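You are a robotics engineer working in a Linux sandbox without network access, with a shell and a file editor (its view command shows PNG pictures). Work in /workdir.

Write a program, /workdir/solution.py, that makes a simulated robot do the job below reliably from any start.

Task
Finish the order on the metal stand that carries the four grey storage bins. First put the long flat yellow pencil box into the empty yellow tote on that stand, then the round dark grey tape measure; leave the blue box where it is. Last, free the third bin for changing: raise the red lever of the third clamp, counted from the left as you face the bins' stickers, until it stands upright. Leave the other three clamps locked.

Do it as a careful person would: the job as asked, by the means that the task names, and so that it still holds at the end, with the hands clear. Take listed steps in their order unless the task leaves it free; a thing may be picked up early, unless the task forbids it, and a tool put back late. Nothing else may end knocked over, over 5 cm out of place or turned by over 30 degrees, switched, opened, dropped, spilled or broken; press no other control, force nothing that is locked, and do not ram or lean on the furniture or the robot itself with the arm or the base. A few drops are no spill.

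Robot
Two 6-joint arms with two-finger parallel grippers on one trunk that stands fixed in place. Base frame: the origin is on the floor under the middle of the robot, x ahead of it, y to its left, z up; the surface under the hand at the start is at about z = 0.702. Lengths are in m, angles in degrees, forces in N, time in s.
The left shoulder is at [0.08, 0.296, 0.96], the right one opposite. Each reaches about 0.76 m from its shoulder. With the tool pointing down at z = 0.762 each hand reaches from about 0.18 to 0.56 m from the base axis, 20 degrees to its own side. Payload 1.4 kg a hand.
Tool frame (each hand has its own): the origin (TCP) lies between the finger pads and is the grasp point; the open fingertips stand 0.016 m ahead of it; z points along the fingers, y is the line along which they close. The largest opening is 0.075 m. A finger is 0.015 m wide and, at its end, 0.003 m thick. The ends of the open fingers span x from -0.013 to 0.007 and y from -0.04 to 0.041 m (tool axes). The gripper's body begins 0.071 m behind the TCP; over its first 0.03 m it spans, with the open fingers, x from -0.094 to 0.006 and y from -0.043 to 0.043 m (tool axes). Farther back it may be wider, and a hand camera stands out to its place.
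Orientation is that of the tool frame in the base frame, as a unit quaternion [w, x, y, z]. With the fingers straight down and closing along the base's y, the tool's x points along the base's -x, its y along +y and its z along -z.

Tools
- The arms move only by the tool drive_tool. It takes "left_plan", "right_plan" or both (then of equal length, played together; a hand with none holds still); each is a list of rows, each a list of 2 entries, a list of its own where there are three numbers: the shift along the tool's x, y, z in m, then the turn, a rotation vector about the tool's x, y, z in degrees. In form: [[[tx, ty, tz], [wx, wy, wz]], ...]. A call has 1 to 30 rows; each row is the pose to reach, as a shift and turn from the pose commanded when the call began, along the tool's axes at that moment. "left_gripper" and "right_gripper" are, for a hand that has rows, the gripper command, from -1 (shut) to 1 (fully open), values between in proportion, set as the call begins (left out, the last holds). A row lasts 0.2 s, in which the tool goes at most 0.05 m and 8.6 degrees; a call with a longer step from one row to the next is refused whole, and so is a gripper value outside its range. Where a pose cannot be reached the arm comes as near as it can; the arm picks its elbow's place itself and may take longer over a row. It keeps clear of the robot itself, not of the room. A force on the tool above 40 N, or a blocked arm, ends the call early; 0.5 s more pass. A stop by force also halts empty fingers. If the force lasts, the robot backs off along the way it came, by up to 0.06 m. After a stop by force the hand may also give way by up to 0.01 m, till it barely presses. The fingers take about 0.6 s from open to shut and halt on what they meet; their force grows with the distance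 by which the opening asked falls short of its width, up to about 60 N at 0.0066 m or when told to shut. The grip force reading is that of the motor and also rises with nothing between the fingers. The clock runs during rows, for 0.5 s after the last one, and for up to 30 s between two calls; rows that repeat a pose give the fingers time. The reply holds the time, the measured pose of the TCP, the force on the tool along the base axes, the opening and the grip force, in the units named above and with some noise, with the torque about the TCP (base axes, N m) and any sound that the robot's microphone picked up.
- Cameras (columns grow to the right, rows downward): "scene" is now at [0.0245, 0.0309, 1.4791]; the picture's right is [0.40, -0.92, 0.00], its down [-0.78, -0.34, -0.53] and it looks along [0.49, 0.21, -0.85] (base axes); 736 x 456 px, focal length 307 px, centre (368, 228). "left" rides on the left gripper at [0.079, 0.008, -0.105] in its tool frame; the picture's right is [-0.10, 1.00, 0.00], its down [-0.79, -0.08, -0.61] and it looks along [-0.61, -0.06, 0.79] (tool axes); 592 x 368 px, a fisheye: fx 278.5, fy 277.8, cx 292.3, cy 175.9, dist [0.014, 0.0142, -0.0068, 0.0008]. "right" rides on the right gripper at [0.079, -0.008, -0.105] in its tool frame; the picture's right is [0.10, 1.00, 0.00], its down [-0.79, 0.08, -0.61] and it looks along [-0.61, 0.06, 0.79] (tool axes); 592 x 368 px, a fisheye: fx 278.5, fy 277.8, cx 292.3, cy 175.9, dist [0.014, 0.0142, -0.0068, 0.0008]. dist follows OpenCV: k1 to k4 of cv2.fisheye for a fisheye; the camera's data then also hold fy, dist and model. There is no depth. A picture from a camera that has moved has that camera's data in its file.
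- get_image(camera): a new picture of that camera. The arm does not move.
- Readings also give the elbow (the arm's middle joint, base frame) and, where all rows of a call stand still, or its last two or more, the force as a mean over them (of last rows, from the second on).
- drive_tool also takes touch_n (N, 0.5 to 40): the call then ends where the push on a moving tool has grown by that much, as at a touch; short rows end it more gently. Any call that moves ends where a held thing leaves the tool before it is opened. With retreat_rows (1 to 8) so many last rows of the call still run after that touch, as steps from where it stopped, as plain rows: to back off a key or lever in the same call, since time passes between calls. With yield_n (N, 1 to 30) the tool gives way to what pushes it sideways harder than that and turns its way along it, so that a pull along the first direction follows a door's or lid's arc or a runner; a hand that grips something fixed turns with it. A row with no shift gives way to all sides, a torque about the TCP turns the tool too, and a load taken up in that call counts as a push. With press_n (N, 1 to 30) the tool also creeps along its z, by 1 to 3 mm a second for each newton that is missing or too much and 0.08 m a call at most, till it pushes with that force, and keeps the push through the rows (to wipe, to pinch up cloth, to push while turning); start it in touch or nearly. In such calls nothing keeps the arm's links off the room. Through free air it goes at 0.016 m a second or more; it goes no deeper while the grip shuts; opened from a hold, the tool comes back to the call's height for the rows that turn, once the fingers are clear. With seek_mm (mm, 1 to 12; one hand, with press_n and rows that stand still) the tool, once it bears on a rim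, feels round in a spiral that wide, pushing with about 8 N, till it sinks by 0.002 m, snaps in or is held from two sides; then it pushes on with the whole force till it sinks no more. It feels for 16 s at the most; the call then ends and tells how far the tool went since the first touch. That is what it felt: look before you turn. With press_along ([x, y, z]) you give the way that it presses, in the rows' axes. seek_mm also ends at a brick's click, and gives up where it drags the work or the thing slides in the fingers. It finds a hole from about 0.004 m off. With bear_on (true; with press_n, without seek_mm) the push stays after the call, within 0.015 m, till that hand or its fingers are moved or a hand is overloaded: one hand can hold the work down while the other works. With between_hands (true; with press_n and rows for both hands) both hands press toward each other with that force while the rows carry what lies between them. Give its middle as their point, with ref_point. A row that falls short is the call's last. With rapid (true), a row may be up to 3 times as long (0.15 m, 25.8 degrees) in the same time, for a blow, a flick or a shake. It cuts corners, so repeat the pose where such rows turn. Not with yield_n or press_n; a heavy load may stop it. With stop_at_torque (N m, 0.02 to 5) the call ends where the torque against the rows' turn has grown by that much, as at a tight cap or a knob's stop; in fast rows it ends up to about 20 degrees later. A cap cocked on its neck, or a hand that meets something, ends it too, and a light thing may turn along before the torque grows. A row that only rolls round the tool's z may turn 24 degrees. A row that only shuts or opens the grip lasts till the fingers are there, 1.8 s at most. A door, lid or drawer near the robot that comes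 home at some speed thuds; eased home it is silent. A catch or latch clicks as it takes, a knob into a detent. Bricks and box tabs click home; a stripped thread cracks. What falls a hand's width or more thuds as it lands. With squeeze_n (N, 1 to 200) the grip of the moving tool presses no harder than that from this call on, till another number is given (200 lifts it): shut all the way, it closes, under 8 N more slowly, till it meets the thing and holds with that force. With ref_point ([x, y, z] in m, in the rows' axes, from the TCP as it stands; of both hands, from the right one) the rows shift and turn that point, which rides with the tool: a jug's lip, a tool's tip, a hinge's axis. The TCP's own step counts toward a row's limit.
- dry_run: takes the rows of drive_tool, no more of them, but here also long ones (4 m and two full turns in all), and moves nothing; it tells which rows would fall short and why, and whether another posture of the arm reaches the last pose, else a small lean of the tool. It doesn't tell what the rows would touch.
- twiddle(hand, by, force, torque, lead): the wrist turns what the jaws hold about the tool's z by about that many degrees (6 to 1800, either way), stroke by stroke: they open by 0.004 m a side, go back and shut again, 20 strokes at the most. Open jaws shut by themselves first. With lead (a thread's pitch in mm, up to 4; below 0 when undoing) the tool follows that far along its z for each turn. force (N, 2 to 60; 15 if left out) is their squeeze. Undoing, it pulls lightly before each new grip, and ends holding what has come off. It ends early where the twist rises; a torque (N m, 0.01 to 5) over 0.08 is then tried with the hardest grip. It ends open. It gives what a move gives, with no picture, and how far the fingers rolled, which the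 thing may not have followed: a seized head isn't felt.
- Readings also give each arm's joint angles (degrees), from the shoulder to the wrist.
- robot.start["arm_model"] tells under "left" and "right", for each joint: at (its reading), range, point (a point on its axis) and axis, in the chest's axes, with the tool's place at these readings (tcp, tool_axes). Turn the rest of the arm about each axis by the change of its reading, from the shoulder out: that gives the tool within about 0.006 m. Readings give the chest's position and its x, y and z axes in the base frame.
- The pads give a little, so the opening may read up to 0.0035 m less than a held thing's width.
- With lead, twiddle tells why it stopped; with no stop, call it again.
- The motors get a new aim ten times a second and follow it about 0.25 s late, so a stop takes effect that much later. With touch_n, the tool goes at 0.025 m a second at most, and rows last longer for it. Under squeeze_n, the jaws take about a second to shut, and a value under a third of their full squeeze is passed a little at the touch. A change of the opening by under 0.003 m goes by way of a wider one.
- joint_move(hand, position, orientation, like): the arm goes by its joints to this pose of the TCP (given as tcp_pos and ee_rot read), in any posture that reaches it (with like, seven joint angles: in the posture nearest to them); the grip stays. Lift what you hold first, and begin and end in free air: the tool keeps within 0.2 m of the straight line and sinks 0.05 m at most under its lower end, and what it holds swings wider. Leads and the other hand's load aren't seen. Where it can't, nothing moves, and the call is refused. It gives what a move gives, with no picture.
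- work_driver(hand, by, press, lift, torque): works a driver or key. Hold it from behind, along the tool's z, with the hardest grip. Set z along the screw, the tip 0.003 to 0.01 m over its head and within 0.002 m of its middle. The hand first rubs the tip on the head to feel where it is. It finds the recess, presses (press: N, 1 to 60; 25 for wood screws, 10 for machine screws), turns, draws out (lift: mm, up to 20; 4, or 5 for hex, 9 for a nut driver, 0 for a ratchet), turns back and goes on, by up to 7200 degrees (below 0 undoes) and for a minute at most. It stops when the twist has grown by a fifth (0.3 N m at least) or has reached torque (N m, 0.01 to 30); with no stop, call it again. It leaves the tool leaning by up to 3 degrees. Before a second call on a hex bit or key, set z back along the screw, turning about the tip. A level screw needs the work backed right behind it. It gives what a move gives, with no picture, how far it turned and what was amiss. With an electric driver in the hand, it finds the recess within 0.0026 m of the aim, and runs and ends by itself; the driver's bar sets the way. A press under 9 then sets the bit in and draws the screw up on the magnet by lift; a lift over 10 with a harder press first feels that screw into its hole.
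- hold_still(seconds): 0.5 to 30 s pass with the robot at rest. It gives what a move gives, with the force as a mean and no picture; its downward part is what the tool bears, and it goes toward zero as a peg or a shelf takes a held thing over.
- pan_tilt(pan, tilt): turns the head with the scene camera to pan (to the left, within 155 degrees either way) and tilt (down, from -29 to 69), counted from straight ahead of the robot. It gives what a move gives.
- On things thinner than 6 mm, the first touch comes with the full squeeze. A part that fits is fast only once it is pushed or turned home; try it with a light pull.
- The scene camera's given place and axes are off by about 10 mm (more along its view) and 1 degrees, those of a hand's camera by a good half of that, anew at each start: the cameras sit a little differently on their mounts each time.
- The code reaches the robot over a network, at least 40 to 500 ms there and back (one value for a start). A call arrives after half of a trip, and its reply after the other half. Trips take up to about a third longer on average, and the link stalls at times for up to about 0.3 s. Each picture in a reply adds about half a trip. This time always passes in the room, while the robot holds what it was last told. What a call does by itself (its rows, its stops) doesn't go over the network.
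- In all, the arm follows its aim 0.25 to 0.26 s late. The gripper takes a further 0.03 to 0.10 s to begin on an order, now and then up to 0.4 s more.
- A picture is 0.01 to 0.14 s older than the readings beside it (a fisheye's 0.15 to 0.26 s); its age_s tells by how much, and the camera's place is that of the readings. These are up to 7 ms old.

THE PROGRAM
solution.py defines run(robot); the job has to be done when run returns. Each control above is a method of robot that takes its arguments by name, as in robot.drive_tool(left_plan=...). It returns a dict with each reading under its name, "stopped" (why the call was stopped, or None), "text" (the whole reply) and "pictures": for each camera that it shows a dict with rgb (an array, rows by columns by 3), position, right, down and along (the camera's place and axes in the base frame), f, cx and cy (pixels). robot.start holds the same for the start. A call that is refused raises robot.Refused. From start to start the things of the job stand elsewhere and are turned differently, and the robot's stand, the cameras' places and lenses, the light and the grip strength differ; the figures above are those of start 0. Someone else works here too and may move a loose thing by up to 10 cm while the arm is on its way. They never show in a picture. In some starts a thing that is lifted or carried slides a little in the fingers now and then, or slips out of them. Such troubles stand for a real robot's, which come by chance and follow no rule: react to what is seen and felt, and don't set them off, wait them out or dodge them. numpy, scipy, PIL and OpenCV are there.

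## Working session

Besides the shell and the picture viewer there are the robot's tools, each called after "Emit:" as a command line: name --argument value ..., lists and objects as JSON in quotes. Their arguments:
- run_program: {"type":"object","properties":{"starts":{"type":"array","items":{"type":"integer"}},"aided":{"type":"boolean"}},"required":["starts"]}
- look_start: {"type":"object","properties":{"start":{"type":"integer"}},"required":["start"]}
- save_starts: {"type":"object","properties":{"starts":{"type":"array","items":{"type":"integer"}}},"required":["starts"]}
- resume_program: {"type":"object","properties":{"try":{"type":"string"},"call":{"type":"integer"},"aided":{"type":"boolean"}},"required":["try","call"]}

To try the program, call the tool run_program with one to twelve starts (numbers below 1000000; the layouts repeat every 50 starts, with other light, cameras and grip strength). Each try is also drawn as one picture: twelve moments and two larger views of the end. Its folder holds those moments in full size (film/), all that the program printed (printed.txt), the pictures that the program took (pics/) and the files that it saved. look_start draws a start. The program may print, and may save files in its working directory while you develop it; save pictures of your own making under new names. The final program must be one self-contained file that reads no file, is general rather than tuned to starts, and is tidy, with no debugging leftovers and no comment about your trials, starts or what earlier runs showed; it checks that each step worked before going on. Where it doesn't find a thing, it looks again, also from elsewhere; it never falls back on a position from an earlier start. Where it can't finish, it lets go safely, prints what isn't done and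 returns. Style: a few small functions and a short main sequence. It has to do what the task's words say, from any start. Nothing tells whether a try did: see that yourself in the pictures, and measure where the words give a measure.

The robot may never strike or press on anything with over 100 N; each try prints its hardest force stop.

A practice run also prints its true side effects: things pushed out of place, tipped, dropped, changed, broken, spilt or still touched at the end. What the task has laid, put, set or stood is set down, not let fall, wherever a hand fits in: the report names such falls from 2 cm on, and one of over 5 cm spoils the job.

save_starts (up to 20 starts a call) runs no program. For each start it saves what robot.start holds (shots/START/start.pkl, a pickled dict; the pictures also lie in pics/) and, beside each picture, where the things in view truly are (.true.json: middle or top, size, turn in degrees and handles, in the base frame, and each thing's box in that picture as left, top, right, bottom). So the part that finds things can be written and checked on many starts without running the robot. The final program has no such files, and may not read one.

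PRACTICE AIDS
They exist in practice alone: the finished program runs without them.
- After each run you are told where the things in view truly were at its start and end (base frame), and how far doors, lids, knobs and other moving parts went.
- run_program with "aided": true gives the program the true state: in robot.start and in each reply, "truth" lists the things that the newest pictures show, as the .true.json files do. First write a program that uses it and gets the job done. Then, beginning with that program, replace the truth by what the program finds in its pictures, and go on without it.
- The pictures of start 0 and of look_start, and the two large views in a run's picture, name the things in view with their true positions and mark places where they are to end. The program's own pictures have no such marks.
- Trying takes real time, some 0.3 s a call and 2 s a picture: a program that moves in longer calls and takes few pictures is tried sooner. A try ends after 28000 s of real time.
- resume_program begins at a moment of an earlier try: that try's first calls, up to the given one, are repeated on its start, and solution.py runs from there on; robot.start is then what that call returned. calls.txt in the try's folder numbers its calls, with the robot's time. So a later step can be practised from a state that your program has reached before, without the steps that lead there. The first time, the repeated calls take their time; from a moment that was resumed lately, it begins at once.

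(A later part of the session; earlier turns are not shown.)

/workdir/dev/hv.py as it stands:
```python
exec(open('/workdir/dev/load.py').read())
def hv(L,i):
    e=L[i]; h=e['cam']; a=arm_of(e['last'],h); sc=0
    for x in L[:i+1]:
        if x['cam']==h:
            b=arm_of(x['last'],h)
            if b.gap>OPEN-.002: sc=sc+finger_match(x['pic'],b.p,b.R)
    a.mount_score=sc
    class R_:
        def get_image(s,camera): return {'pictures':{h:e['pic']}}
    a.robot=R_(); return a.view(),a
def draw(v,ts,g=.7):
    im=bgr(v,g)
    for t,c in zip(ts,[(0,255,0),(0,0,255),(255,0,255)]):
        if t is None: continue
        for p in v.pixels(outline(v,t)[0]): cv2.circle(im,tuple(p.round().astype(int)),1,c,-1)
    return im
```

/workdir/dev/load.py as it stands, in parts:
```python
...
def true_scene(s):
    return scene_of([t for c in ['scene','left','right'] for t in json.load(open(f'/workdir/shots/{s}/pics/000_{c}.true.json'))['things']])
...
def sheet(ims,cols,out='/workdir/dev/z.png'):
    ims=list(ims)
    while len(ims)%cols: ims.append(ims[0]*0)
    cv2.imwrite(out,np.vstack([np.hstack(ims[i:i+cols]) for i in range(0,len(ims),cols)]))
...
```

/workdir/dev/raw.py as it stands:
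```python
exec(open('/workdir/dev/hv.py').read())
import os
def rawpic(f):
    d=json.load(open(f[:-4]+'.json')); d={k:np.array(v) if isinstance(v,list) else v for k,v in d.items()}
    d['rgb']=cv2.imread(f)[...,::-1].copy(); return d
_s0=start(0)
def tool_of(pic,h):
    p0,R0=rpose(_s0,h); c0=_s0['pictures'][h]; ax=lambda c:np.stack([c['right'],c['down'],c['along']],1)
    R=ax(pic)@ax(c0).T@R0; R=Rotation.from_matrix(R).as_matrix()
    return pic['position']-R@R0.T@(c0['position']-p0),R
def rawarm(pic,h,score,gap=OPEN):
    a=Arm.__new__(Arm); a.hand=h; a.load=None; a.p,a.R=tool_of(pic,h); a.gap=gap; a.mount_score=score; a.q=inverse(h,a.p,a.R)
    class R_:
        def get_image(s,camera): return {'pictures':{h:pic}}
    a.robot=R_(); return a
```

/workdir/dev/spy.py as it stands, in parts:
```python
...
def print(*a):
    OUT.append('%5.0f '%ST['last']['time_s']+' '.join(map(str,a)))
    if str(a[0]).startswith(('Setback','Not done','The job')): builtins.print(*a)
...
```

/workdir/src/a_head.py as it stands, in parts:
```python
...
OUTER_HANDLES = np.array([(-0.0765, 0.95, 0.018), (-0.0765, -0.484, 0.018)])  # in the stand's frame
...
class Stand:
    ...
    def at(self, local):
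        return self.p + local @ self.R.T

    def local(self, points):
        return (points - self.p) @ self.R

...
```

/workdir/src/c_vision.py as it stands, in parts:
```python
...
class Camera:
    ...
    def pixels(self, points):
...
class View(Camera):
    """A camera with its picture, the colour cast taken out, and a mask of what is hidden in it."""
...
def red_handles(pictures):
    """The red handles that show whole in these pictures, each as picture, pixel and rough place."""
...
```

Emit:
run_program --starts '[44,94,144,41,46,102]' --aided true

```text
start 44: the program ran to its end; ended at 192 s after 144 calls; force stops 0; side effects: none; picture: runs/037_start44/film.png
truly, at the start (base frame, m): pencil box middle [0.349, -0.465, 0.714], turned 109.0 degrees; spare tote middle [0.556, -0.099, 0.822], turned -23.0 degrees; tape measure middle [0.3, -0.245, 0.735], turned 76.0 degrees; third clamp lever middle [0.436, -0.468, 0.743], turned to -0.0 degrees (shut 0.0, open 100.0); stationery box middle [0.167, -0.498, 0.724], turned -135.0 degrees; third clamp plunger middle [0.512, -0.544, 0.73], slid to 0.0004 (shut -0.001, open 0.024); third clamp tip middle [0.544, -0.575, 0.73], slid to 0.002 (shut 0.0, open 0.005)
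truly, at the end (base frame, m): pencil box middle [0.349, -0.465, 0.714], turned 109.0 degrees; spare tote middle [0.556, -0.099, 0.822], turned -23.0 degrees; tape measure middle [0.3, -0.245, 0.735], turned 76.0 degrees; third clamp lever middle [0.436, -0.468, 0.743], turned to -0.0 degrees (shut 0.0, open 100.0)
truly, parts that move: third clamp lever turns from 0 (shut) to 100 (open) degrees: -0 at the start, -0 to -0 on the way, -0 at the end; third clamp plunger slides from -1 (shut) to 24 (open) mm: 0.4 at the start, 0.4 to 0.4 on the way, 0.4 at the end; third clamp tip slides from 0 (shut) to 5 (open) mm: 2 at the start, 2 to 2 on the way, 2 at the end; fourth clamp lever turns from 0 (shut) to 100 (open) degrees: -0 at the start, -0 to -0 on the way, -0 at the end
Setback: the row of clamps is not in sight
Setback: the row of clamps is not in sight
Setback: the row of clamps is not in sight
Not done: find the stand's clamps; put the pencil box into the tote; put the tape measure into the tote; raise the third clamp's lever

start 94: the program ran to its end; ended at 213 s after 144 calls; force stops 0; side effects: none; picture: runs/037_start94/film.png
truly, at the start (base frame, m): pencil box middle [0.349, -0.465, 0.714], turned 109.0 degrees; spare tote middle [0.556, -0.099, 0.822], turned -23.0 degrees; tape measure middle [0.3, -0.245, 0.735], turned 76.0 degrees; third clamp lever middle [0.436, -0.468, 0.743], turned to -0.0 degrees (shut 0.0, open 100.0); stationery box middle [0.167, -0.498, 0.724], turned -135.0 degrees; third clamp plunger middle [0.512, -0.544, 0.73], slid to 0.0004 (shut -0.001, open 0.024); third clamp tip middle [0.544, -0.575, 0.73], slid to 0.002 (shut 0.0, open 0.005)
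truly, at the end (base frame, m): pencil box middle [0.349, -0.465, 0.714], turned 109.0 degrees; spare tote middle [0.556, -0.099, 0.822], turned -23.0 degrees; tape measure middle [0.3, -0.245, 0.735], turned 76.0 degrees; third clamp lever middle [0.436, -0.468, 0.743], turned to -0.0 degrees (shut 0.0, open 100.0)
truly, parts that move: third clamp lever turns from 0 (shut) to 100 (open) degrees: -0 at the start, -0 to -0 on the way, -0 at the end; third clamp plunger slides from -1 (shut) to 24 (open) mm: 0.4 at the start, 0.4 to 0.4 on the way, 0.4 at the end; third clamp tip slides from 0 (shut) to 5 (open) mm: 2 at the start, 2 to 2 on the way, 2 at the end; fourth clamp lever turns from 0 (shut) to 100 (open) degrees: -0 at the start, -0 to -0 on the way, -0 at the end
Setback: the row of clamps is not in sight
Setback: the row of clamps is not in sight
Setback: the row of clamps is not in sight
Not done: find the stand's clamps; put the pencil box into the tote; put the tape measure into the tote; raise the third clamp's lever

start 144: the program ran to its end; ended at 238 s after 144 calls; force stops 0; side effects: none; picture: runs/037_start144/film.png
truly, at the start (base frame, m): pencil box middle [0.349, -0.465, 0.714], turned 109.0 degrees; spare tote middle [0.556, -0.099, 0.822], turned -23.0 degrees; tape measure middle [0.3, -0.245, 0.735], turned 76.0 degrees; third clamp lever middle [0.436, -0.468, 0.743], turned to -0.0 degrees (shut 0.0, open 100.0); stationery box middle [0.167, -0.498, 0.724], turned -135.0 degrees; third clamp plunger middle [0.512, -0.544, 0.73], slid to 0.0004 (shut -0.001, open 0.024); third clamp tip middle [0.544, -0.575, 0.73], slid to 0.002 (shut 0.0, open 0.005)
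truly, at the end (base frame, m): pencil box middle [0.349, -0.465, 0.714], turned 109.0 degrees; spare tote middle [0.556, -0.099, 0.822], turned -23.0 degrees; tape measure middle [0.3, -0.245, 0.735], turned 76.0 degrees; third clamp lever middle [0.436, -0.468, 0.743], turned to -0.0 degrees (shut 0.0, open 100.0)
truly, parts that move: third clamp lever turns from 0 (shut) to 100 (open) degrees: -0 at the start, -0 to -0 on the way, -0 at the end; third clamp plunger slides from -1 (shut) to 24 (open) mm: 0.4 at the start, 0.4 to 0.4 on the way, 0.4 at the end; third clamp tip slides from 0 (shut) to 5 (open) mm: 2 at the start, 2 to 2 on the way, 2 at the end; fourth clamp lever turns from 0 (shut) to 100 (open) degrees: -0 at the start, -0 to -0 on the way, -0 at the end; fourth clamp plunger slides from -1 (shut) to 24 (open) mm: 0.4 at the start, 0.4 to 0.4 on the way, 0.4 at the end
Setback: the row of clamps is not in sight
Setback: the row of clamps is not in sight
Setback: the row of clamps is not in sight
Not done: find the stand's clamps; put the pencil box into the tote; put the tape measure into the tote; raise the third clamp's lever

start 41: the program ran to its end; ended at 182 s after 113 calls; force stops 0; side effects: none; picture: runs/037_start41/film.png
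truly, at the start (base frame, m): pencil box middle [0.397, -0.218, 0.714], turned -156.0 degrees; spare tote middle [0.471, 0.105, 0.822], turned -81.0 degrees; tape measure middle [0.377, -0.101, 0.735], turned 58.0 degrees; third clamp lever middle [0.59, -0.072, 0.743], turned to -0.0 degrees (shut 0.0, open 100.0); stationery box middle [0.372, -0.37, 0.724], turned -90.0 degrees; second clamp lever middle [0.59, 0.404, 0.743], turned to -0.0 degrees (shut 0.0, open 100.0); fourth clamp lever middle [0.59, -0.556, 0.743], turned to -0.0 degrees (shut 0.0, open 100.0); second clamp plunger middle [0.697, 0.404, 0.73], slid to 0.0004 (shut -0.001, open 0.024); second clamp tip middle [0.741, 0.404, 0.73], slid to 0.002 (shut 0.0, open 0.005); third clamp plunger middle [0.697, -0.072, 0.73], slid to 0.0004 (shut -0.001, open 0.024); fourth clamp plunger middle [0.697, -0.556, 0.73], slid to 0.0004 (shut -0.001, open 0.024); third clamp tip middle [0.741, -0.072, 0.73], slid to 0.002 (shut 0.0, open 0.005)
truly, at the end (base frame, m): pencil box middle [0.493, 0.095, 0.718], turned -155.0 degrees; spare tote middle [0.471, 0.105, 0.822], turned -81.0 degrees; tape measure middle [0.386, 0.138, 0.739], turned 160.0 degrees; third clamp lever middle [0.673, -0.072, 0.787], turned to 99.2 degrees (shut 0.0, open 100.0); stationery box middle [0.372, -0.37, 0.724], turned -90.0 degrees
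truly, parts that move: third clamp lever turns from 0 (shut) to 100 (open) degrees: -0 at the start, -0 to 99.2 on the way, 99.2 at the end; second clamp lever turns from 0 (shut) to 100 (open) degrees: -0 at the start, -0 to -0 on the way, -0 at the end; fourth clamp lever turns from 0 (shut) to 100 (open) degrees: -0 at the start, -0 to -0 on the way, -0 at the end; second clamp plunger slides from -1 (shut) to 24 (open) mm: 0.4 at the start, 0.4 to 0.4 on the way, 0.4 at the end; second clamp tip slides from 0 (shut) to 5 (open) mm: 2 at the start, 2 to 2 on the way, 2 at the end; third clamp plunger slides from -1 (shut) to 24 (open) mm: 0.4 at the start, 0.3 to 21.7 on the way, 21.7 at the end; fourth clamp plunger slides from -1 (shut) to 24 (open) mm: 0.4 at the start, 0.4 to 0.4 on the way, 0.4 at the end; third clamp tip slides from 0 (shut) to 5 (open) mm: 2 at the start, -0 to 2.1 on the way, -0 at the end
The job is done.

start 46: the program ran to its end; ended at 381 s after 217 calls; force stops 0; side effects: none; picture: runs/037_start46/film.png
truly, at the start (base frame, m): pencil box middle [0.383, -0.164, 0.714], turned 6.0 degrees; spare tote middle [0.501, 0.243, 0.822], turned -109.0 degrees; tape measure middle [0.31, 0.021, 0.735], turned 168.0 degrees; third clamp lever middle [0.59, -0.072, 0.743], turned to -0.0 degrees (shut 0.0, open 100.0); stationery box middle [0.42, -0.333, 0.724], turned -90.0 degrees; fourth clamp lever middle [0.59, -0.556, 0.743], turned to -0.0 degrees (shut 0.0, open 100.0); third clamp plunger middle [0.697, -0.072, 0.73], slid to 0.0004 (shut -0.001, open 0.024); fourth clamp plunger middle [0.697, -0.556, 0.73], slid to 0.0004 (shut -0.001, open 0.024); third clamp tip middle [0.741, -0.072, 0.73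], slid to 0.002 (shut 0.0, open 0.005)
truly, at the end (base frame, m): pencil box middle [0.519, 0.222, 0.718], turned -5.0 degrees; spare tote middle [0.503, 0.249, 0.822], turned -109.0 degrees; tape measure middle [0.439, 0.303, 0.722], turned -67.0 degrees; third clamp lever middle [0.673, -0.072, 0.787], turned to 99.2 degrees (shut 0.0, open 100.0)
truly, parts that move: third clamp lever turns from 0 (shut) to 100 (open) degrees: -0 at the start, -0 to 99.2 on the way, 99.2 at the end; fourth clamp lever turns from 0 (shut) to 100 (open) degrees: -0 at the start, -0 to -0 on the way, -0 at the end; third clamp plunger slides from -1 (shut) to 24 (open) mm: 0.4 at the start, 0.4 to 21.8 on the way, 21.8 at the end; fourth clamp plunger slides from -1 (shut) to 24 (open) mm: 0.4 at the start, 0.4 to 0.4 on the way, 0.4 at the end; third clamp tip slides from 0 (shut) to 5 (open) mm: 2 at the start, -0 to 2.1 on the way, -0 at the end; fourth clamp tip slides from 0 (shut) to 5 (open) mm: 2 at the start, 2 to 2 on the way, 2 at the end
Setback: the fingers did not get round the pencil box
Setback: the tape measure slipped out of the fingers
Setback: the fingers did not get round the tape measure
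Setback: the tape measure does not show where it was set down
The job is done.

start 102: the program ran to its end; ended at 332 s after 217 calls; force stops 0; side effects: none; picture: runs/037_start102/film.png
truly, at the start (base frame, m): pencil box middle [0.615, -0.345, 0.714], turned 162.0 degrees; spare tote middle [0.536, 0.115, 0.822], turned 37.0 degrees; tape measure middle [0.495, -0.181, 0.735], turned 75.0 degrees; third clamp lever middle [0.69, -0.122, 0.743], turned to -0.0 degrees (shut 0.0, open 100.0); stationery box middle [0.52, -0.494, 0.724], turned -90.0 degrees; second clamp lever middle [0.69, 0.354, 0.743], turned to -0.0 degrees (shut 0.0, open 100.0); fourth clamp lever middle [0.69, -0.606, 0.743], turned to -0.0 degrees (shut 0.0, open 100.0)
truly, at the end (base frame, m): pencil box middle [0.537, 0.091, 0.718], turned -42.0 degrees; spare tote middle [0.536, 0.115, 0.822], turned 37.0 degrees; tape measure middle [0.529, 0.203, 0.739], turned 93.0 degrees; third clamp lever middle [0.773, -0.122, 0.788], turned to 99.1 degrees (shut 0.0, open 100.0)
truly, parts that move: third clamp lever turns from 0 (shut) to 100 (open) degrees: -0 at the start, -0 to 99.1 on the way, 99.1 at the end; second clamp lever turns from 0 (shut) to 100 (open) degrees: -0 at the start, -0 to -0 on the way, -0 at the end; fourth clamp lever turns from 0 (shut) to 100 (open) degrees: -0 at the start, -0 to -0 on the way, -0 at the end; third clamp plunger slides from -1 (shut) to 24 (open) mm: 0.4 at the start, 0.3 to 21.7 on the way, 21.7 at the end; third clamp tip slides from 0 (shut) to 5 (open) mm: 2 at the start, -0 to 2.1 on the way, -0 at the end; fourth clamp plunger slides from -1 (shut) to 24 (open) mm: 0.4 at the start, 0.4 to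 0.4 on the way, 0.4 at the end; fourth clamp tip slides from 0 (shut) to 5 (open) mm: 2 at the start, 2 to 2 on the way, 2 at the end; second clamp tip slides from 0 (shut) to 5 (open) mm: 2 at the start, 2 to 2 on the way, 2 at the end
The job is done.
```

```bash
cd /workdir; cat > /tmp/e.py <<'EOF'
exec(open('/workdir/dev/raw.py').read())
L=pickle.load(open('/workdir/runs/037_start44/log.pkl','rb'))[:18]; S=true_scene(44); ims=[]
for i,e in enumerate(L):
    r=list(red_handles([e['pic']])); print(i,e['last']['head pan, tilt'],[S.stand.local(x[2])[1].round(2).item() for x in r])
    if i in(4,5,9,10,11,16,17,8):
        v=View(e['pic']); im=bgr(v,.7); cv2.circle(im,tuple(np.clip(v.pixels(S.stand.at(OUTER_HANDLES[1])),-999,999).round().astype(int)),12,(0,255,0)); cv2.putText(im,str(i),(10,30),0,1,(0,255,255)); ims.append(cv2.resize(im,None,fx=.75,fy=.75))
sheet(ims,2)
EOF
python /tmp/e.py; cat runs/037_start46/out.txt | grep -v anchor
```

```text
0 [99.9, 50.0] []
1 [55.0, 62.0] [0.94]
2 [9.9, 33.0] [0.93]
3 [5.0, 52.0] [-0.02, 0.93]
4 [-45.0, 61.9] [0.92, -0.02]
5 [-95.0, 52.1] [-0.01, -0.49]
6 [77.9, 50.1] []
7 [33.0, 62.0] [-0.02, 0.94]
8 [-11.9, 33.1] [-0.02, 0.93]
9 [-17.0, 51.9] [0.93, -0.02]
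10 [-67.1, 62.0] [-0.02]
11 [-117.0, 52.1] [-0.01, -0.49]
12 [122.1, 50.1] []
13 [76.9, 62.0] []
14 [31.9, 33.0] [0.93]
15 [27.0, 52.0] [-0.02, 0.93]
16 [-23.0, 62.0] [0.92, -0.02]
17 [-73.0, 52.0] [-0.01]
   26 MOVE pencil box left cost 2.4 shift 0.0 lean 21 bank -5 from [ 0.384 -0.166] to [0.515 0.219 0.707] TOTE 4s
   42   #7 l penc 0.71 d[ -1. -12.   3.] 1 true [0.383, -0.164, 0.714] 6.0 0
   48      settle pick 5/-6 -1/-4 -3/5 6/-11
   48   #8 l penc 0.76 d[ -0. -10.   4.] 2 true [0.383, -0.164, 0.714] 6.0 0
   53      settle pick 2/-3 -8/14 4/-8 2/-3
   58      settle pick -6/24 -6/22 -6/22 -6/22
   61 Setback: the fingers did not get round the pencil box
   72 MOVE pencil box left cost 2.6 shift 0.0 lean 28 bank 0 from [ 0.383 -0.16 ] to [0.514 0.218 0.707] TOTE 4s
   87   #10 l penc 0.70 d[ -2. -11.   3.] 2 true [0.382, -0.158, 0.714] 7.0 0
   90      settle pick 2/1
   90   #11 l penc 0.72 d[-1. -9.  2.] 2 true [0.382, -0.158, 0.714] 7.0 0
   94      settle pick -2/3 2/-4 0/-4 0/0
   96      settle pick 2/3
   98   gap 0.0592 grip 16.0 z 0.724 lag [ 1. -0.  3.]
  101      load [-0.  8.  5.] tilt 1
  107      load [8. 0. 8.] tilt 5
  112      settle set_down 1/0
  121   #14 l penc 0.67 d[ 4. -2.  3.] 1 true [0.518, 0.218, 0.718] -5.0 0
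  136 MOVE tape measure left cost 1.0 shift 0.0 lean -21 bank 0 from [0.309 0.022] to [0.44  0.308 0.707] TOTE 2s
  146   #19 l tape 0.80 d[-7. -6.  1.] 2 true [0.31, 0.021, 0.735] 168.0 1
  149      settle pick 1/1
  149   #20 l tape 0.78 d[-7. -5.  0.] 3 true [0.31, 0.021, 0.735] 168.0 1
  151      settle pick 0/0
  153      settle pick -1/2
  156   gap 0.0324 grip 25.6 z 0.740 lag [ 2. -0.  4.]
  159      load [-25.   3.  41.] tilt 1
  162    ! ['stopped in row 12 (left hand): the held thing left the tool; the commanded pose is now the measured one']
  166 Setback: the tape measure slipped out of the fingers
  175 MOVE tape measure right cost 18.2 shift 0.0 lean 7 bank 18 from [0.508 0.077] to [ 0.459 -0.021  0.702]  2s
  186   #24 r tape 0.87 d[-1.  5.  0.] 1* true [0.507, 0.078, 0.718] 149.0 90
  190      settle pick 2/7 -0/-3
  190   #25 r tape 0.83 d[-1.  5. -1.] 2* true [0.507, 0.078, 0.718] 149.0 90
  193      settle pick 1/4 0/-0
  194      settle pick -1/3
  195   gap 0.0719 grip 27.3 z 0.733 lag [-1.  4. 13.]
  198      load [-1. -5. 13.] tilt 91
  205      settle set_down 1/10 1/-0
  212   #27 r tape 0.94 d[ 2.  4. -2.] 2* true [0.46, -0.023, 0.718] -142.0 90
  223 MOVE tape measure left cost 4.2 shift 0.0 lean -14 bank 0 from [ 0.46  -0.024] to [0.437 0.3   0.707] TOTE 1s
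  236   #30 l tape 0.81 d[-4. -6. -4.] 2* true [0.46, -0.023, 0.718] -142.0 90
  241      settle pick -2/-5 -1/-5 -2/-3 0/-3
  241   #31 l tape 0.75 d[-4. -4. -3.] 2* true [0.46, -0.023, 0.718] -142.0 90
  245      settle pick 2/4 -1/-1 -1/-1
  250      settle pick 5/29 5/27 5/27 4/26
  253 Setback: the fingers did not get round the tape measure
  265 MOVE tape measure left cost 4.3 shift 0.0 lean -14 bank 3 from [ 0.457 -0.015] to [0.437 0.3   0.707] TOTE 2s
  277   #34 l tape 0.81 d[-5. -7. -4.] 1* true [0.457, -0.014, 0.718] -145.0 90
  280      settle pick -1/-1
  280   #35 l tape 0.72 d[-4. -5. -4.] 1* true [0.457, -0.014, 0.718] -145.0 90
  284      settle pick -3/-3 1/-2 -1/-5 -4/-4
  287      settle pick 3/12 3/2
  289   gap 0.0668 grip 28.5 z 0.720 lag [-1. -1.  5.]
  292      load [ 7.  0. -1.] tilt 87
  298      load [-2.  1.  4.] tilt 102
  304      settle set_down -1/-1
  313   #38 l tape 0.26 NONE
  318 Setback: the tape measure does not show where it was set down
  340   #42 l tape 0.78 d[ 10. -11.   8.] -1* true [0.439, 0.303, 0.722] -67.0 90
  353   gap 0.0 grip 3.8 z 1.046 lag [ 0.  0. -1.]
  359   #45 r red  0.96 at [ 0.57  -0.074  0.755] -1 up 0.21
  359   HANDLE [-2. -3.  1.] 5 true -0.0
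  363      settle raise_lever 2/-3 0/-1
  368   heave [-79.   4.  50.]
  373   #46 r red  0.94 at [ 0.678 -0.075  0.811] 179 up 0.93
  373   HANDLE [ 2. -4.  6.] 97 true 99.2
  381 The job is done.
```

View /workdir/dev/z.png

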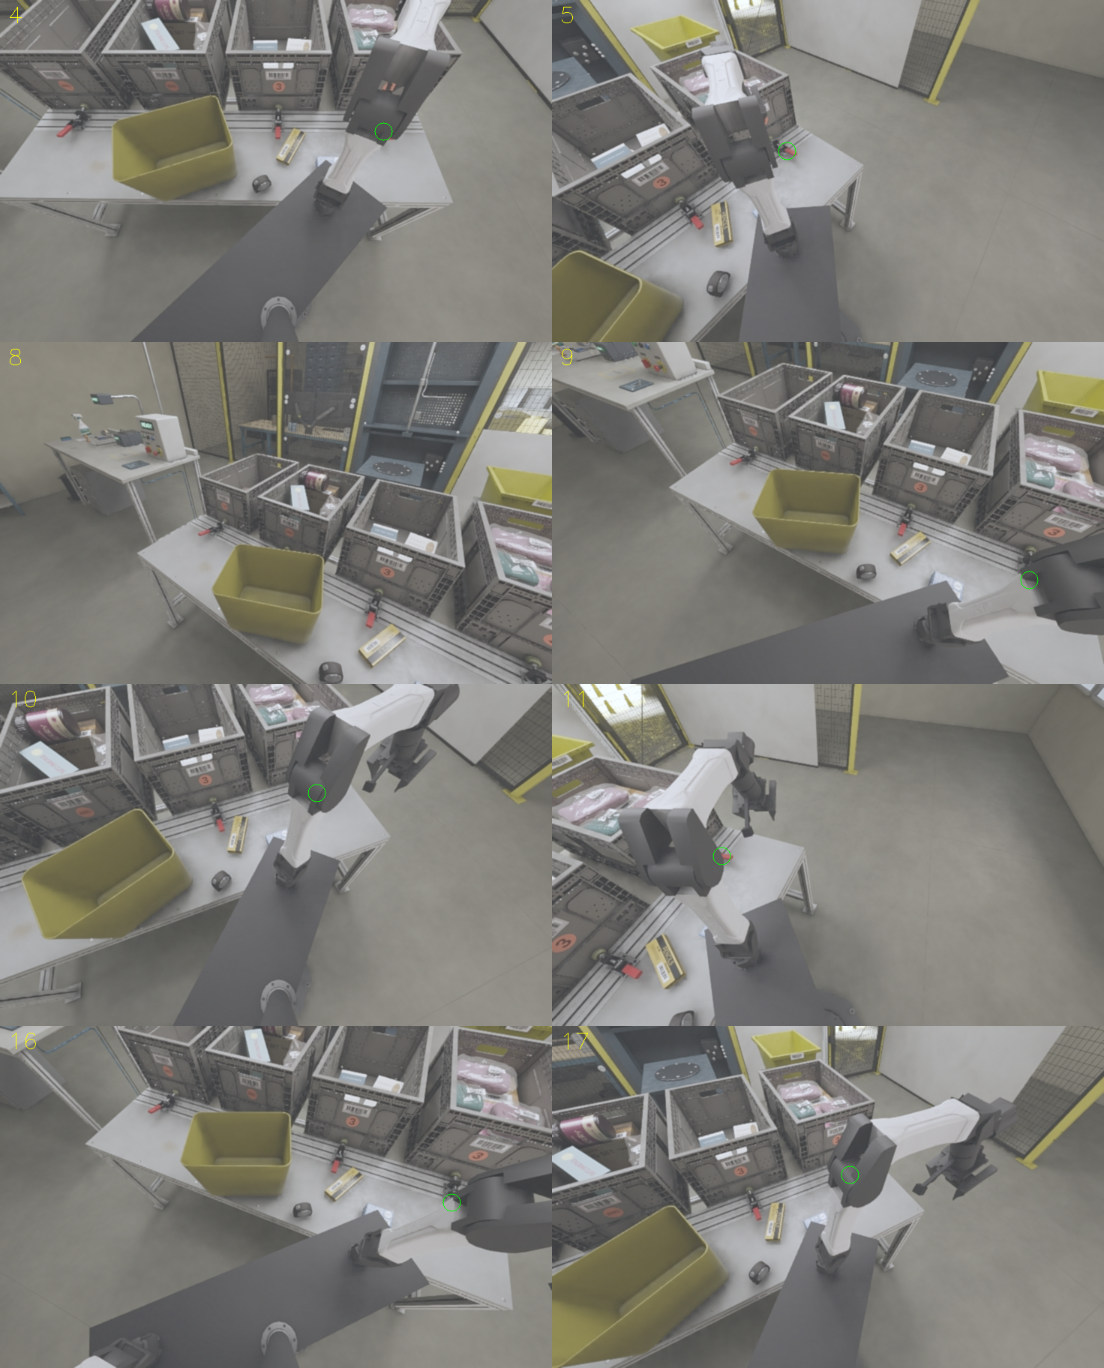

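```bash
cd /workdir; cat > /tmp/e.py <<'EOF'
exec(open('/workdir/dev/raw.py').read())
P=pickle.load(open('/workdir/runs/037_start46/plays.pkl','rb'))
np.set_printoptions(formatter={'float':lambda x:'%5.0f'%x})
for e in P:
    if e['t']<60 and e['t']>30 or 230<e['t']<250 or 275<e['t']<312: print('%5.1f'%e['t'],e['by'][-2][0][:6].ljust(6),'%2d'%len(e['rows']),'daim',(e['rows'][-1]-e['aim0'])*1e3,'dq',(e['q']-e['q0'])*1e3,'lag',(e['rows'][-1]-e['q'])*1e3,e['F'])
import matplotlib
EOF
python /tmp/e.py 2>&1 | cut -c1-200
```

```text
 32.4 jaws    1 daim [    0     0     0     0     0     0] dq [    1    -1     1     0    -0    -0] lag [    1   -13    11   -11    -1    -2] [0.7, 1.6, 1.1]
 37.3 travel 19 daim [-1334   594  -668   -70   190  -673] dq [-1333   573  -655   -82   188  -675] lag [   -1     8    -2     1     2    -0] [3.8, -0.3, 2.9]
 41.8 travel 18 daim [ -867   603  -270    -7    92  -398] dq [ -865   601  -287     4    88  -397] lag [   -2    10    16    -9     6    -1] [4.2, -5.2, 1.0]
 44.8 d       5 daim [  -16    79   -29   -42    13   -31] dq [  -13    81   -13   -44    12   -25] lag [   -4     8    -1    -8     8    -7] [-3.2, 6.8, 1.0]
 45.9 d       1 daim [   -3    -2   -16     1     2    -6] dq [   -4     2    -6   -14     5   -11] lag [   -3     4   -11     7     5    -1] [-6.6, 11.8, 1.3]
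 47.3 d       1 daim [    2    -4   -10    15    -3     6] dq [    0     3   -41    28    -1     5] lag [   -1    -2    19    -6     3    -1] [-5.9, 9.9, 2.1]
 48.2 d       1 daim [    2    -7    30   -13    -2     0] dq [    2     1    53   -19    -1    -1] lag [   -2   -11    -4    -0     2    -0] [4.1, -7.0, -1.4]
 49.7 d       1 daim [    3     4   -17    -2     1    -4] dq [    1    -1     4   -10     1    -4] lag [    1    -6   -24     7     2    -0] [-2.7, 4.0, -0.9]
 50.6 d       1 daim [    2     5   -20     7    -0     0] dq [    2     5   -69    24     1     1] lag [    2    -6    25    -9     1    -1] [3.6, -6.4, -0.6]
 52.1 d       4 daim [    1    -0    49   -16    -1    -1] dq [    0     5    68   -23    -0    -3] lag [    2   -11     7    -2    -0     0] [-0.7, 1.7, -0.2]
 53.1 d       1 daim [    0    -5   -18     7    -1     1] dq [   -2   -13     8    -2     1    -1] lag [    4    -4   -20     7    -2     2] [-5.6, 9.9, -0.7]
 54.6 d       4 daim [    2    47    10   -66    -2     2] dq [    1    26   -38   -22     2     2] lag [    5    17    28   -37    -5     2] [-2.4, 1.6, 4.9]
 56.1 d       4 daim [    1    21    48   -37    -3    -0] dq [   -1   -36    80   -54    -1     6] lag [    7    74    -4   -20    -8    -4] [2.3, -6.4, 10.4]
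 57.0 d       1 daim [    2    13   -32    10    -2    -6] dq [   -1    33   -68    43     2    -1] lag [    9    54    32   -53   -12    -9] [0.9, -3.8, 9.7]
 57.9 d       1 daim [    2     0    34   -10    -5    -5] dq [    0   -19    41   -27    -3     1] lag [   11    73    25   -36   -14   -15] [3.8, -7.2, 11.6]
 58.8 jaws    1 daim [    0     0     0     0     0     0] dq [    0    -1     3    -2    -0     0] lag [   11    74    22   -34   -14   -16] [0.9, -4.9, 11.8]
231.2 travel 19 daim [-1265   430  -543   -61   264  1123] dq [-1264   410  -531   -59   256  1117] lag [   -1    13   -10    -7     6     7] [-10.6, 0.7, -5.4]
235.5 travel 18 daim [ -798   592     7    -6   -20   518] dq [ -795   580    14   -25   -14   519] lag [   -4    25   -17    12     1     6] [-3.0, 4.6, 2.5]
238.5 d       5 daim [  -17   100   -42   -27     1   -39] dq [  -17   113   -47   -19     0   -25] lag [   -4    12   -11     4     2    -7] [-8.1, 11.5, 1.5]
239.4 d       1 daim [   -1   -13     5    -8     1   -14] dq [   -1     0    -0    -9    -0   -15] lag [   -4    -1    -6     6     3    -6] [3.8, -4.9, -0.2]
240.3 d       1 daim [    1   -13     5     1     1     1] dq [    1    -0    -9    16    -1     2] lag [   -4   -14     8    -9     5    -7] [-2.2, 4.3, -1.1]
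241.2 d       1 daim [   -0   -13    14   -15     3    -1] dq [   -1    -8    18   -24     5    -1] lag [   -3   -18     4     0     3    -7] [8.3, -10.9, -2.7]
242.8 d       1 daim [    5     4    13   -14    -2    -2] dq [    3     1     3    -5    -3    -2] lag [   -1   -15    14    -9     3    -7] [1.3, -0.9, -0.7]
243.7 d       1 daim [    2     3    10    -9     0    -1] dq [   -0     3    15   -13     1    -5] lag [    2   -15     9    -6     2    -3] [0.5, -0.4, -0.9]
244.6 d       1 daim [    3     0    -5     3    -1     4] dq [    3     0    -1     1    -2    -2] lag [    2   -15     5    -4     3     2] [-0.8, 0.7, 0.6]
246.3 d       5 daim [   -0    68    -3   -67     1     6] dq [   -2     8    -1   -32    10     0] lag [    4    45     3   -38    -6     8] [-3.4, 2.1, 7.6]
247.8 d       4 daim [    2    45    -2   -26    -9     5] dq [  -10     8     2    -3    24     6] lag [   15    82    -0   -62   -39     8] [-4.5, 1.6, 12.0]
248.7 d       1 daim [   12     0    -4     0   -24    -0] dq [    2    12   -25    21    -4    -1] lag [   25    70    21   -82   -59     8] [-1.1, -5.8, 11.0]
249.6 d       1 daim [   10     0    21     0     0     1] dq [    2    -5    13   -11    -2     0] lag [   33    75    29   -71   -58     9] [-6.3, -0.5, 13.5]
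277.2 travel 18 daim [ -835   598    54   -81    91   662] dq [ -830   595    35   -82    87   668] lag [   -7    14     3     3     7     1] [-3.9, 5.9, 1.2]
280.2 d       5 daim [  -22    88   -14   -42    11   -46] dq [  -25    86    -7   -42    11   -40] lag [   -3    16    -5     3     7    -6] [0.2, -0.7, 2.3]
281.8 d       1 daim [    6    16     5   -26    -0   -10] dq [    2    27    -3    -7     0   -12] lag [    1     5     4   -16     6    -3] [-3.1, 4.3, 1.0]
282.7 d       1 daim [    4   -10     9   -20    -1     3] dq [    2    -3     4   -27     3    -2] lag [    4    -2     8    -9     3     2] [0.4, -0.7, 0.3]
283.6 d       1 daim [    2    -8     4     8    -3     5] dq [    2     1     8    -1    -1     3] lag [    4   -11     4    -0     1     4] [2.3, -3.5, -1.0]
284.5 d       1 daim [    0    -9    -4     8    -2     2] dq [    1    -2    -1    14    -2     0] lag [    3   -18     1    -6     0     5] [-0.8, -0.2, -2.4]
286.2 d       5 daim [   -1    69    -3   -82    -1     1] dq [   -0    43    -3   -71     2    -2] lag [    3     7     1   -17    -3     8] [-6.0, 7.1, 2.6]
287.1 d       1 daim [   -0    26     0   -11    -3     3] dq [   -1    22     2   -20    -1     8] lag [    3    11    -1    -8    -5     3] [-3.7, 5.8, 3.1]
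288.8 jaws    1 daim [    0     0     0     0     0     0] dq [   -0     0    -0     2    -2    -2] lag [    4    11    -1    -9    -3     5] [-1.3, 1.8, 2.3]
290.7 rise    6 daim [    0  -135   -15   150     0     0] dq [   -0   -97    15   126   -11     3] lag [    4   -26   -31    14     8     2] [-1.6, 2.8, -4.2]
297.3 travel 20 daim [  663  -624     4   563   -40  -744] dq [  661  -627   -15   568   -40  -745] lag [    5   -23   -12     9     8     3] [4.2, -0.9, -1.4]
302.2 travel 12 daim [    0   426   346  -493    -0     0] dq [    8   404   333  -494   -15    -4] lag [   -2    -2     2    10    24     7] [-1.0, 0.1, -1.5]
304.0 d       5 daim [   -2    74    21   -84    24     7] dq [   -2    73    25   -90    17     9] lag [   -3    -1    -2    16    30     5] [4.8, -0.3, -2.7]
304.9 shift   1 daim [    0    16     1   -18     0     0] dq [    0    11     9   -21     2     0] lag [   -3     5   -10    19    28     4] [-1.8, 1.5, -0.3]
305.8 shift   1 daim [    0    17     1   -17     0     0] dq [   -0    18    -3   -12    -0     2] lag [   -2     3    -7    14    29     3] [-1.4, 1.2, -1.0]
306.7 shift   1 daim [    0    17    -0   -17     0     0] dq [   -1    15     1   -18     1    -0] lag [   -2     5    -8    15    27     3] [-1.0, 1.0, -1.0]
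307.6 shift   1 daim [    0    17    -1   -17     0    -0] dq [    1     6    -1    -1    13     1] lag [   -3    17    -8    -1    15     2] [-3.2, 1.2, 1.7]
308.5 shift   1 daim [    0    18    -2   -16     0     0] dq [   -2     5    -1    -1    11    -3] lag [   -1    30    -9   -16     4     4] [-4.6, 1.0, 4.8]
309.4 shift   1 daim [    0   -13     1    12     0     0] dq [   -1    -3     3    -1    -0     1] lag [   -0    20   -11    -4     4     3] [-3.1, 0.5, 2.3]
311.4 jaws    1 daim [    0     0     0     0     0     0] dq [   -0     2    -5     6    -1    -1] lag [    0    18    -6    -9     5     4] [0.4, -0.1, 0.1]
Traceback (most recent call last):
  File "/tmp/e.py", line 6, in <module>
    import matplotlib
ModuleNotFoundError: No module named 'matplotlib'
```

```bash
cd /workdir; cat > dev/picks.py <<'EOF'
exec(open('/workdir/dev/raw.py').read())
import re
rows=[]
for f in sorted(sum([glob.glob(f'/workdir/runs/{a}/out.txt') for a in sys.argv[1:]],[])):
    T=open(f).read().split('\n'); L=pickle.load(open(f[:-7]+'log.pkl','rb')); cur=None
    for l in T:
        if ' MOVE ' in l: cur=dict(run=f.split('/')[-2],t=l.split()[0],name=l.split()[2],bank=l.split('bank')[1].split()[0] if 'bank' in l else '?',s=[],q=None,tip='')
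        if not cur: continue
        m=re.search(r'#(\d+) ([lr]) ',l)
        if m: e=L[int(m[1])]; cur['q']=e['last'][e['cam']+'_joint angles']; cur['tip']='*' if '*' in l else ''
        if 'settle pick' in l: cur['s'].append(l.split('pick')[1].strip())
        if ' gap ' in l or 'Setback' in l:
            cur['res']='ok' if ' gap ' in l else l.split('Setback:')[1][:30]
            if cur['q']: rows.append(cur)
            cur=None
rows.sort(key=lambda r:r['q'][3])
for lo,hi in((0,36),(36,42),(42,50),(50,60),(60,80),(80,110),(110,180)):
    r=[x for x in rows if lo<=x['q'][3]<hi and len(x['s'])==3]
    if r: print(lo,hi,len(r),'fail',sum(x['res']!='ok' for x in r),'lateral at first descent',np.percentile([abs(float(x['s'][2].split('/')[0])) for x in r],[50,90,100]),'lat in 2nd',np.percentile([abs(float(w.split('/')[0])) for x in r for w in x['s'][1].split()],[50,90,100]))
for x in rows:
    if x['res']!='ok': print(x['run'],x['t'],x['name']+x['tip'],'bank',x['bank'],'elbow',x['q'][3],' | '.join(x['s']),x['res'])
EOF
python dev/picks.py '01[5-9]*' '0[23]*'
```

```text
0 36 78 fail 7 lateral at first descent [2. 6. 8.] lat in 2nd [ 1.  4. 13.]
36 42 18 fail 0 lateral at first descent [2. 7. 7.] lat in 2nd [1. 3. 7.]
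42 50 25 fail 0 lateral at first descent [1.  3.2 5. ] lat in 2nd [1. 2. 7.]
50 60 22 fail 1 lateral at first descent [1. 4. 7.] lat in 2nd [1. 2. 4.]
60 80 29 fail 0 lateral at first descent [1. 5. 6.] lat in 2nd [1. 3. 4.]
80 110 33 fail 2 lateral at first descent [1.  3.8 5. ] lat in 2nd [1. 2. 5.]
110 180 6 fail 0 lateral at first descent [0.5 1.5 2. ] lat in 2nd [0.  2.7 3. ]
025_start86 25 pencil bank 8 elbow 26.2 -0/-6 -1/-2 5/-14 -5/18 | 1/-6 3/-10 -1/4 -2/10 | -5/20 -4/19 -6/19 -7/20  the fingers did not get round
033_start46 27 pencil bank -5 elbow 28.6 1/-2 | 1/-4 -2/-1 6/-11 -0/0 | -7/25 -6/23 -6/22 -6/22  the fingers did not get round
017_start69 50 pencil bank -8 elbow 29.6 -6/11 -2/6 1/-3 | 4/-14 2/-2 -4/9 1/2 | -5/25 -5/25 -5/23 -4/23  the fingers did not get round
019_start38 145 tape bank 14 elbow 29.7 -1/-1 | 0/-2 -3/-11 -0/-0 | 7/19 6/18 5/17 5/16  the fingers did not get round
037_start46 26 pencil bank -5 elbow 30.2 5/-6 -1/-4 -3/5 6/-11 | 2/-3 -8/14 4/-8 2/-3 | -6/24 -6/22 -6/22 -6/22  the fingers did not get round
025_start88 170 tape bank 5 elbow 31.4   the tape measure does not lie
025_start88 24 pencil bank 0 elbow 31.5 -4/-3 -2/-2 | -4/-3 -3/-2 0/-4 -4/-12 | 8/26 7/24 8/23 7/23  the fingers did not get round
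029_start106 58 pencil bank 8 elbow 32.1 -0/-2 | -0/-2 -2/-6 4/7 -4/-3 | 4/9  stopped in row 1 (right hand)
017_start26 109 pencil bank 0 elbow 33.1 -2/-1 | -2/-0  stopped in row 1 (right hand)
025_start80 149 tape bank 0 elbow 51.9   the tape measure does not lie
025_start81 24 pencil bank 5 elbow 52.5   the pencil box does not lie a
037_start46 223 tape* bank 0 elbow 53.0 -2/-5 -1/-5 -2/-3 0/-3 | 2/4 -1/-1 -1/-1 | 5/29 5/27 5/27 4/26  the fingers did not get round
025_start86 177 tape bank 5 elbow 75.5 2/-12 1/-5 0/-0  the tape measure does not lie
025_start89 138 tape bank 0 elbow 80.1 3/-11 -0/0  the tape measure does not lie
028_start84 355 tape bank 0 elbow 82.3   the tape measure does not lie
028_start84 322 tape bank 0 elbow 89.7   the tape measure does not lie
019_start35 348 tape bank 0 elbow 94.6 1/2 | 1/-1 -0/-1 | 3/22 2/20 -0/16 -0/16  the fingers did not get round
028_start84 339 tape* bank 0 elbow 107.6   the tape measure does not lie
019_start35 406 tape bank 0 elbow 109.7 2/0 | 0/-2 0/-2 1/-2 2/-2 | -5/24 -5/22 -5/21 -5/21  the fingers did not get round
030_start84 313 tape bank 0 elbow 111.5   the tape measure does not lie
030_start84 330 tape bank 9 elbow 113.3   the tape measure does not lie
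030_start84 296 tape* bank 18 elbow 133.8   the tape measure does not lie
```

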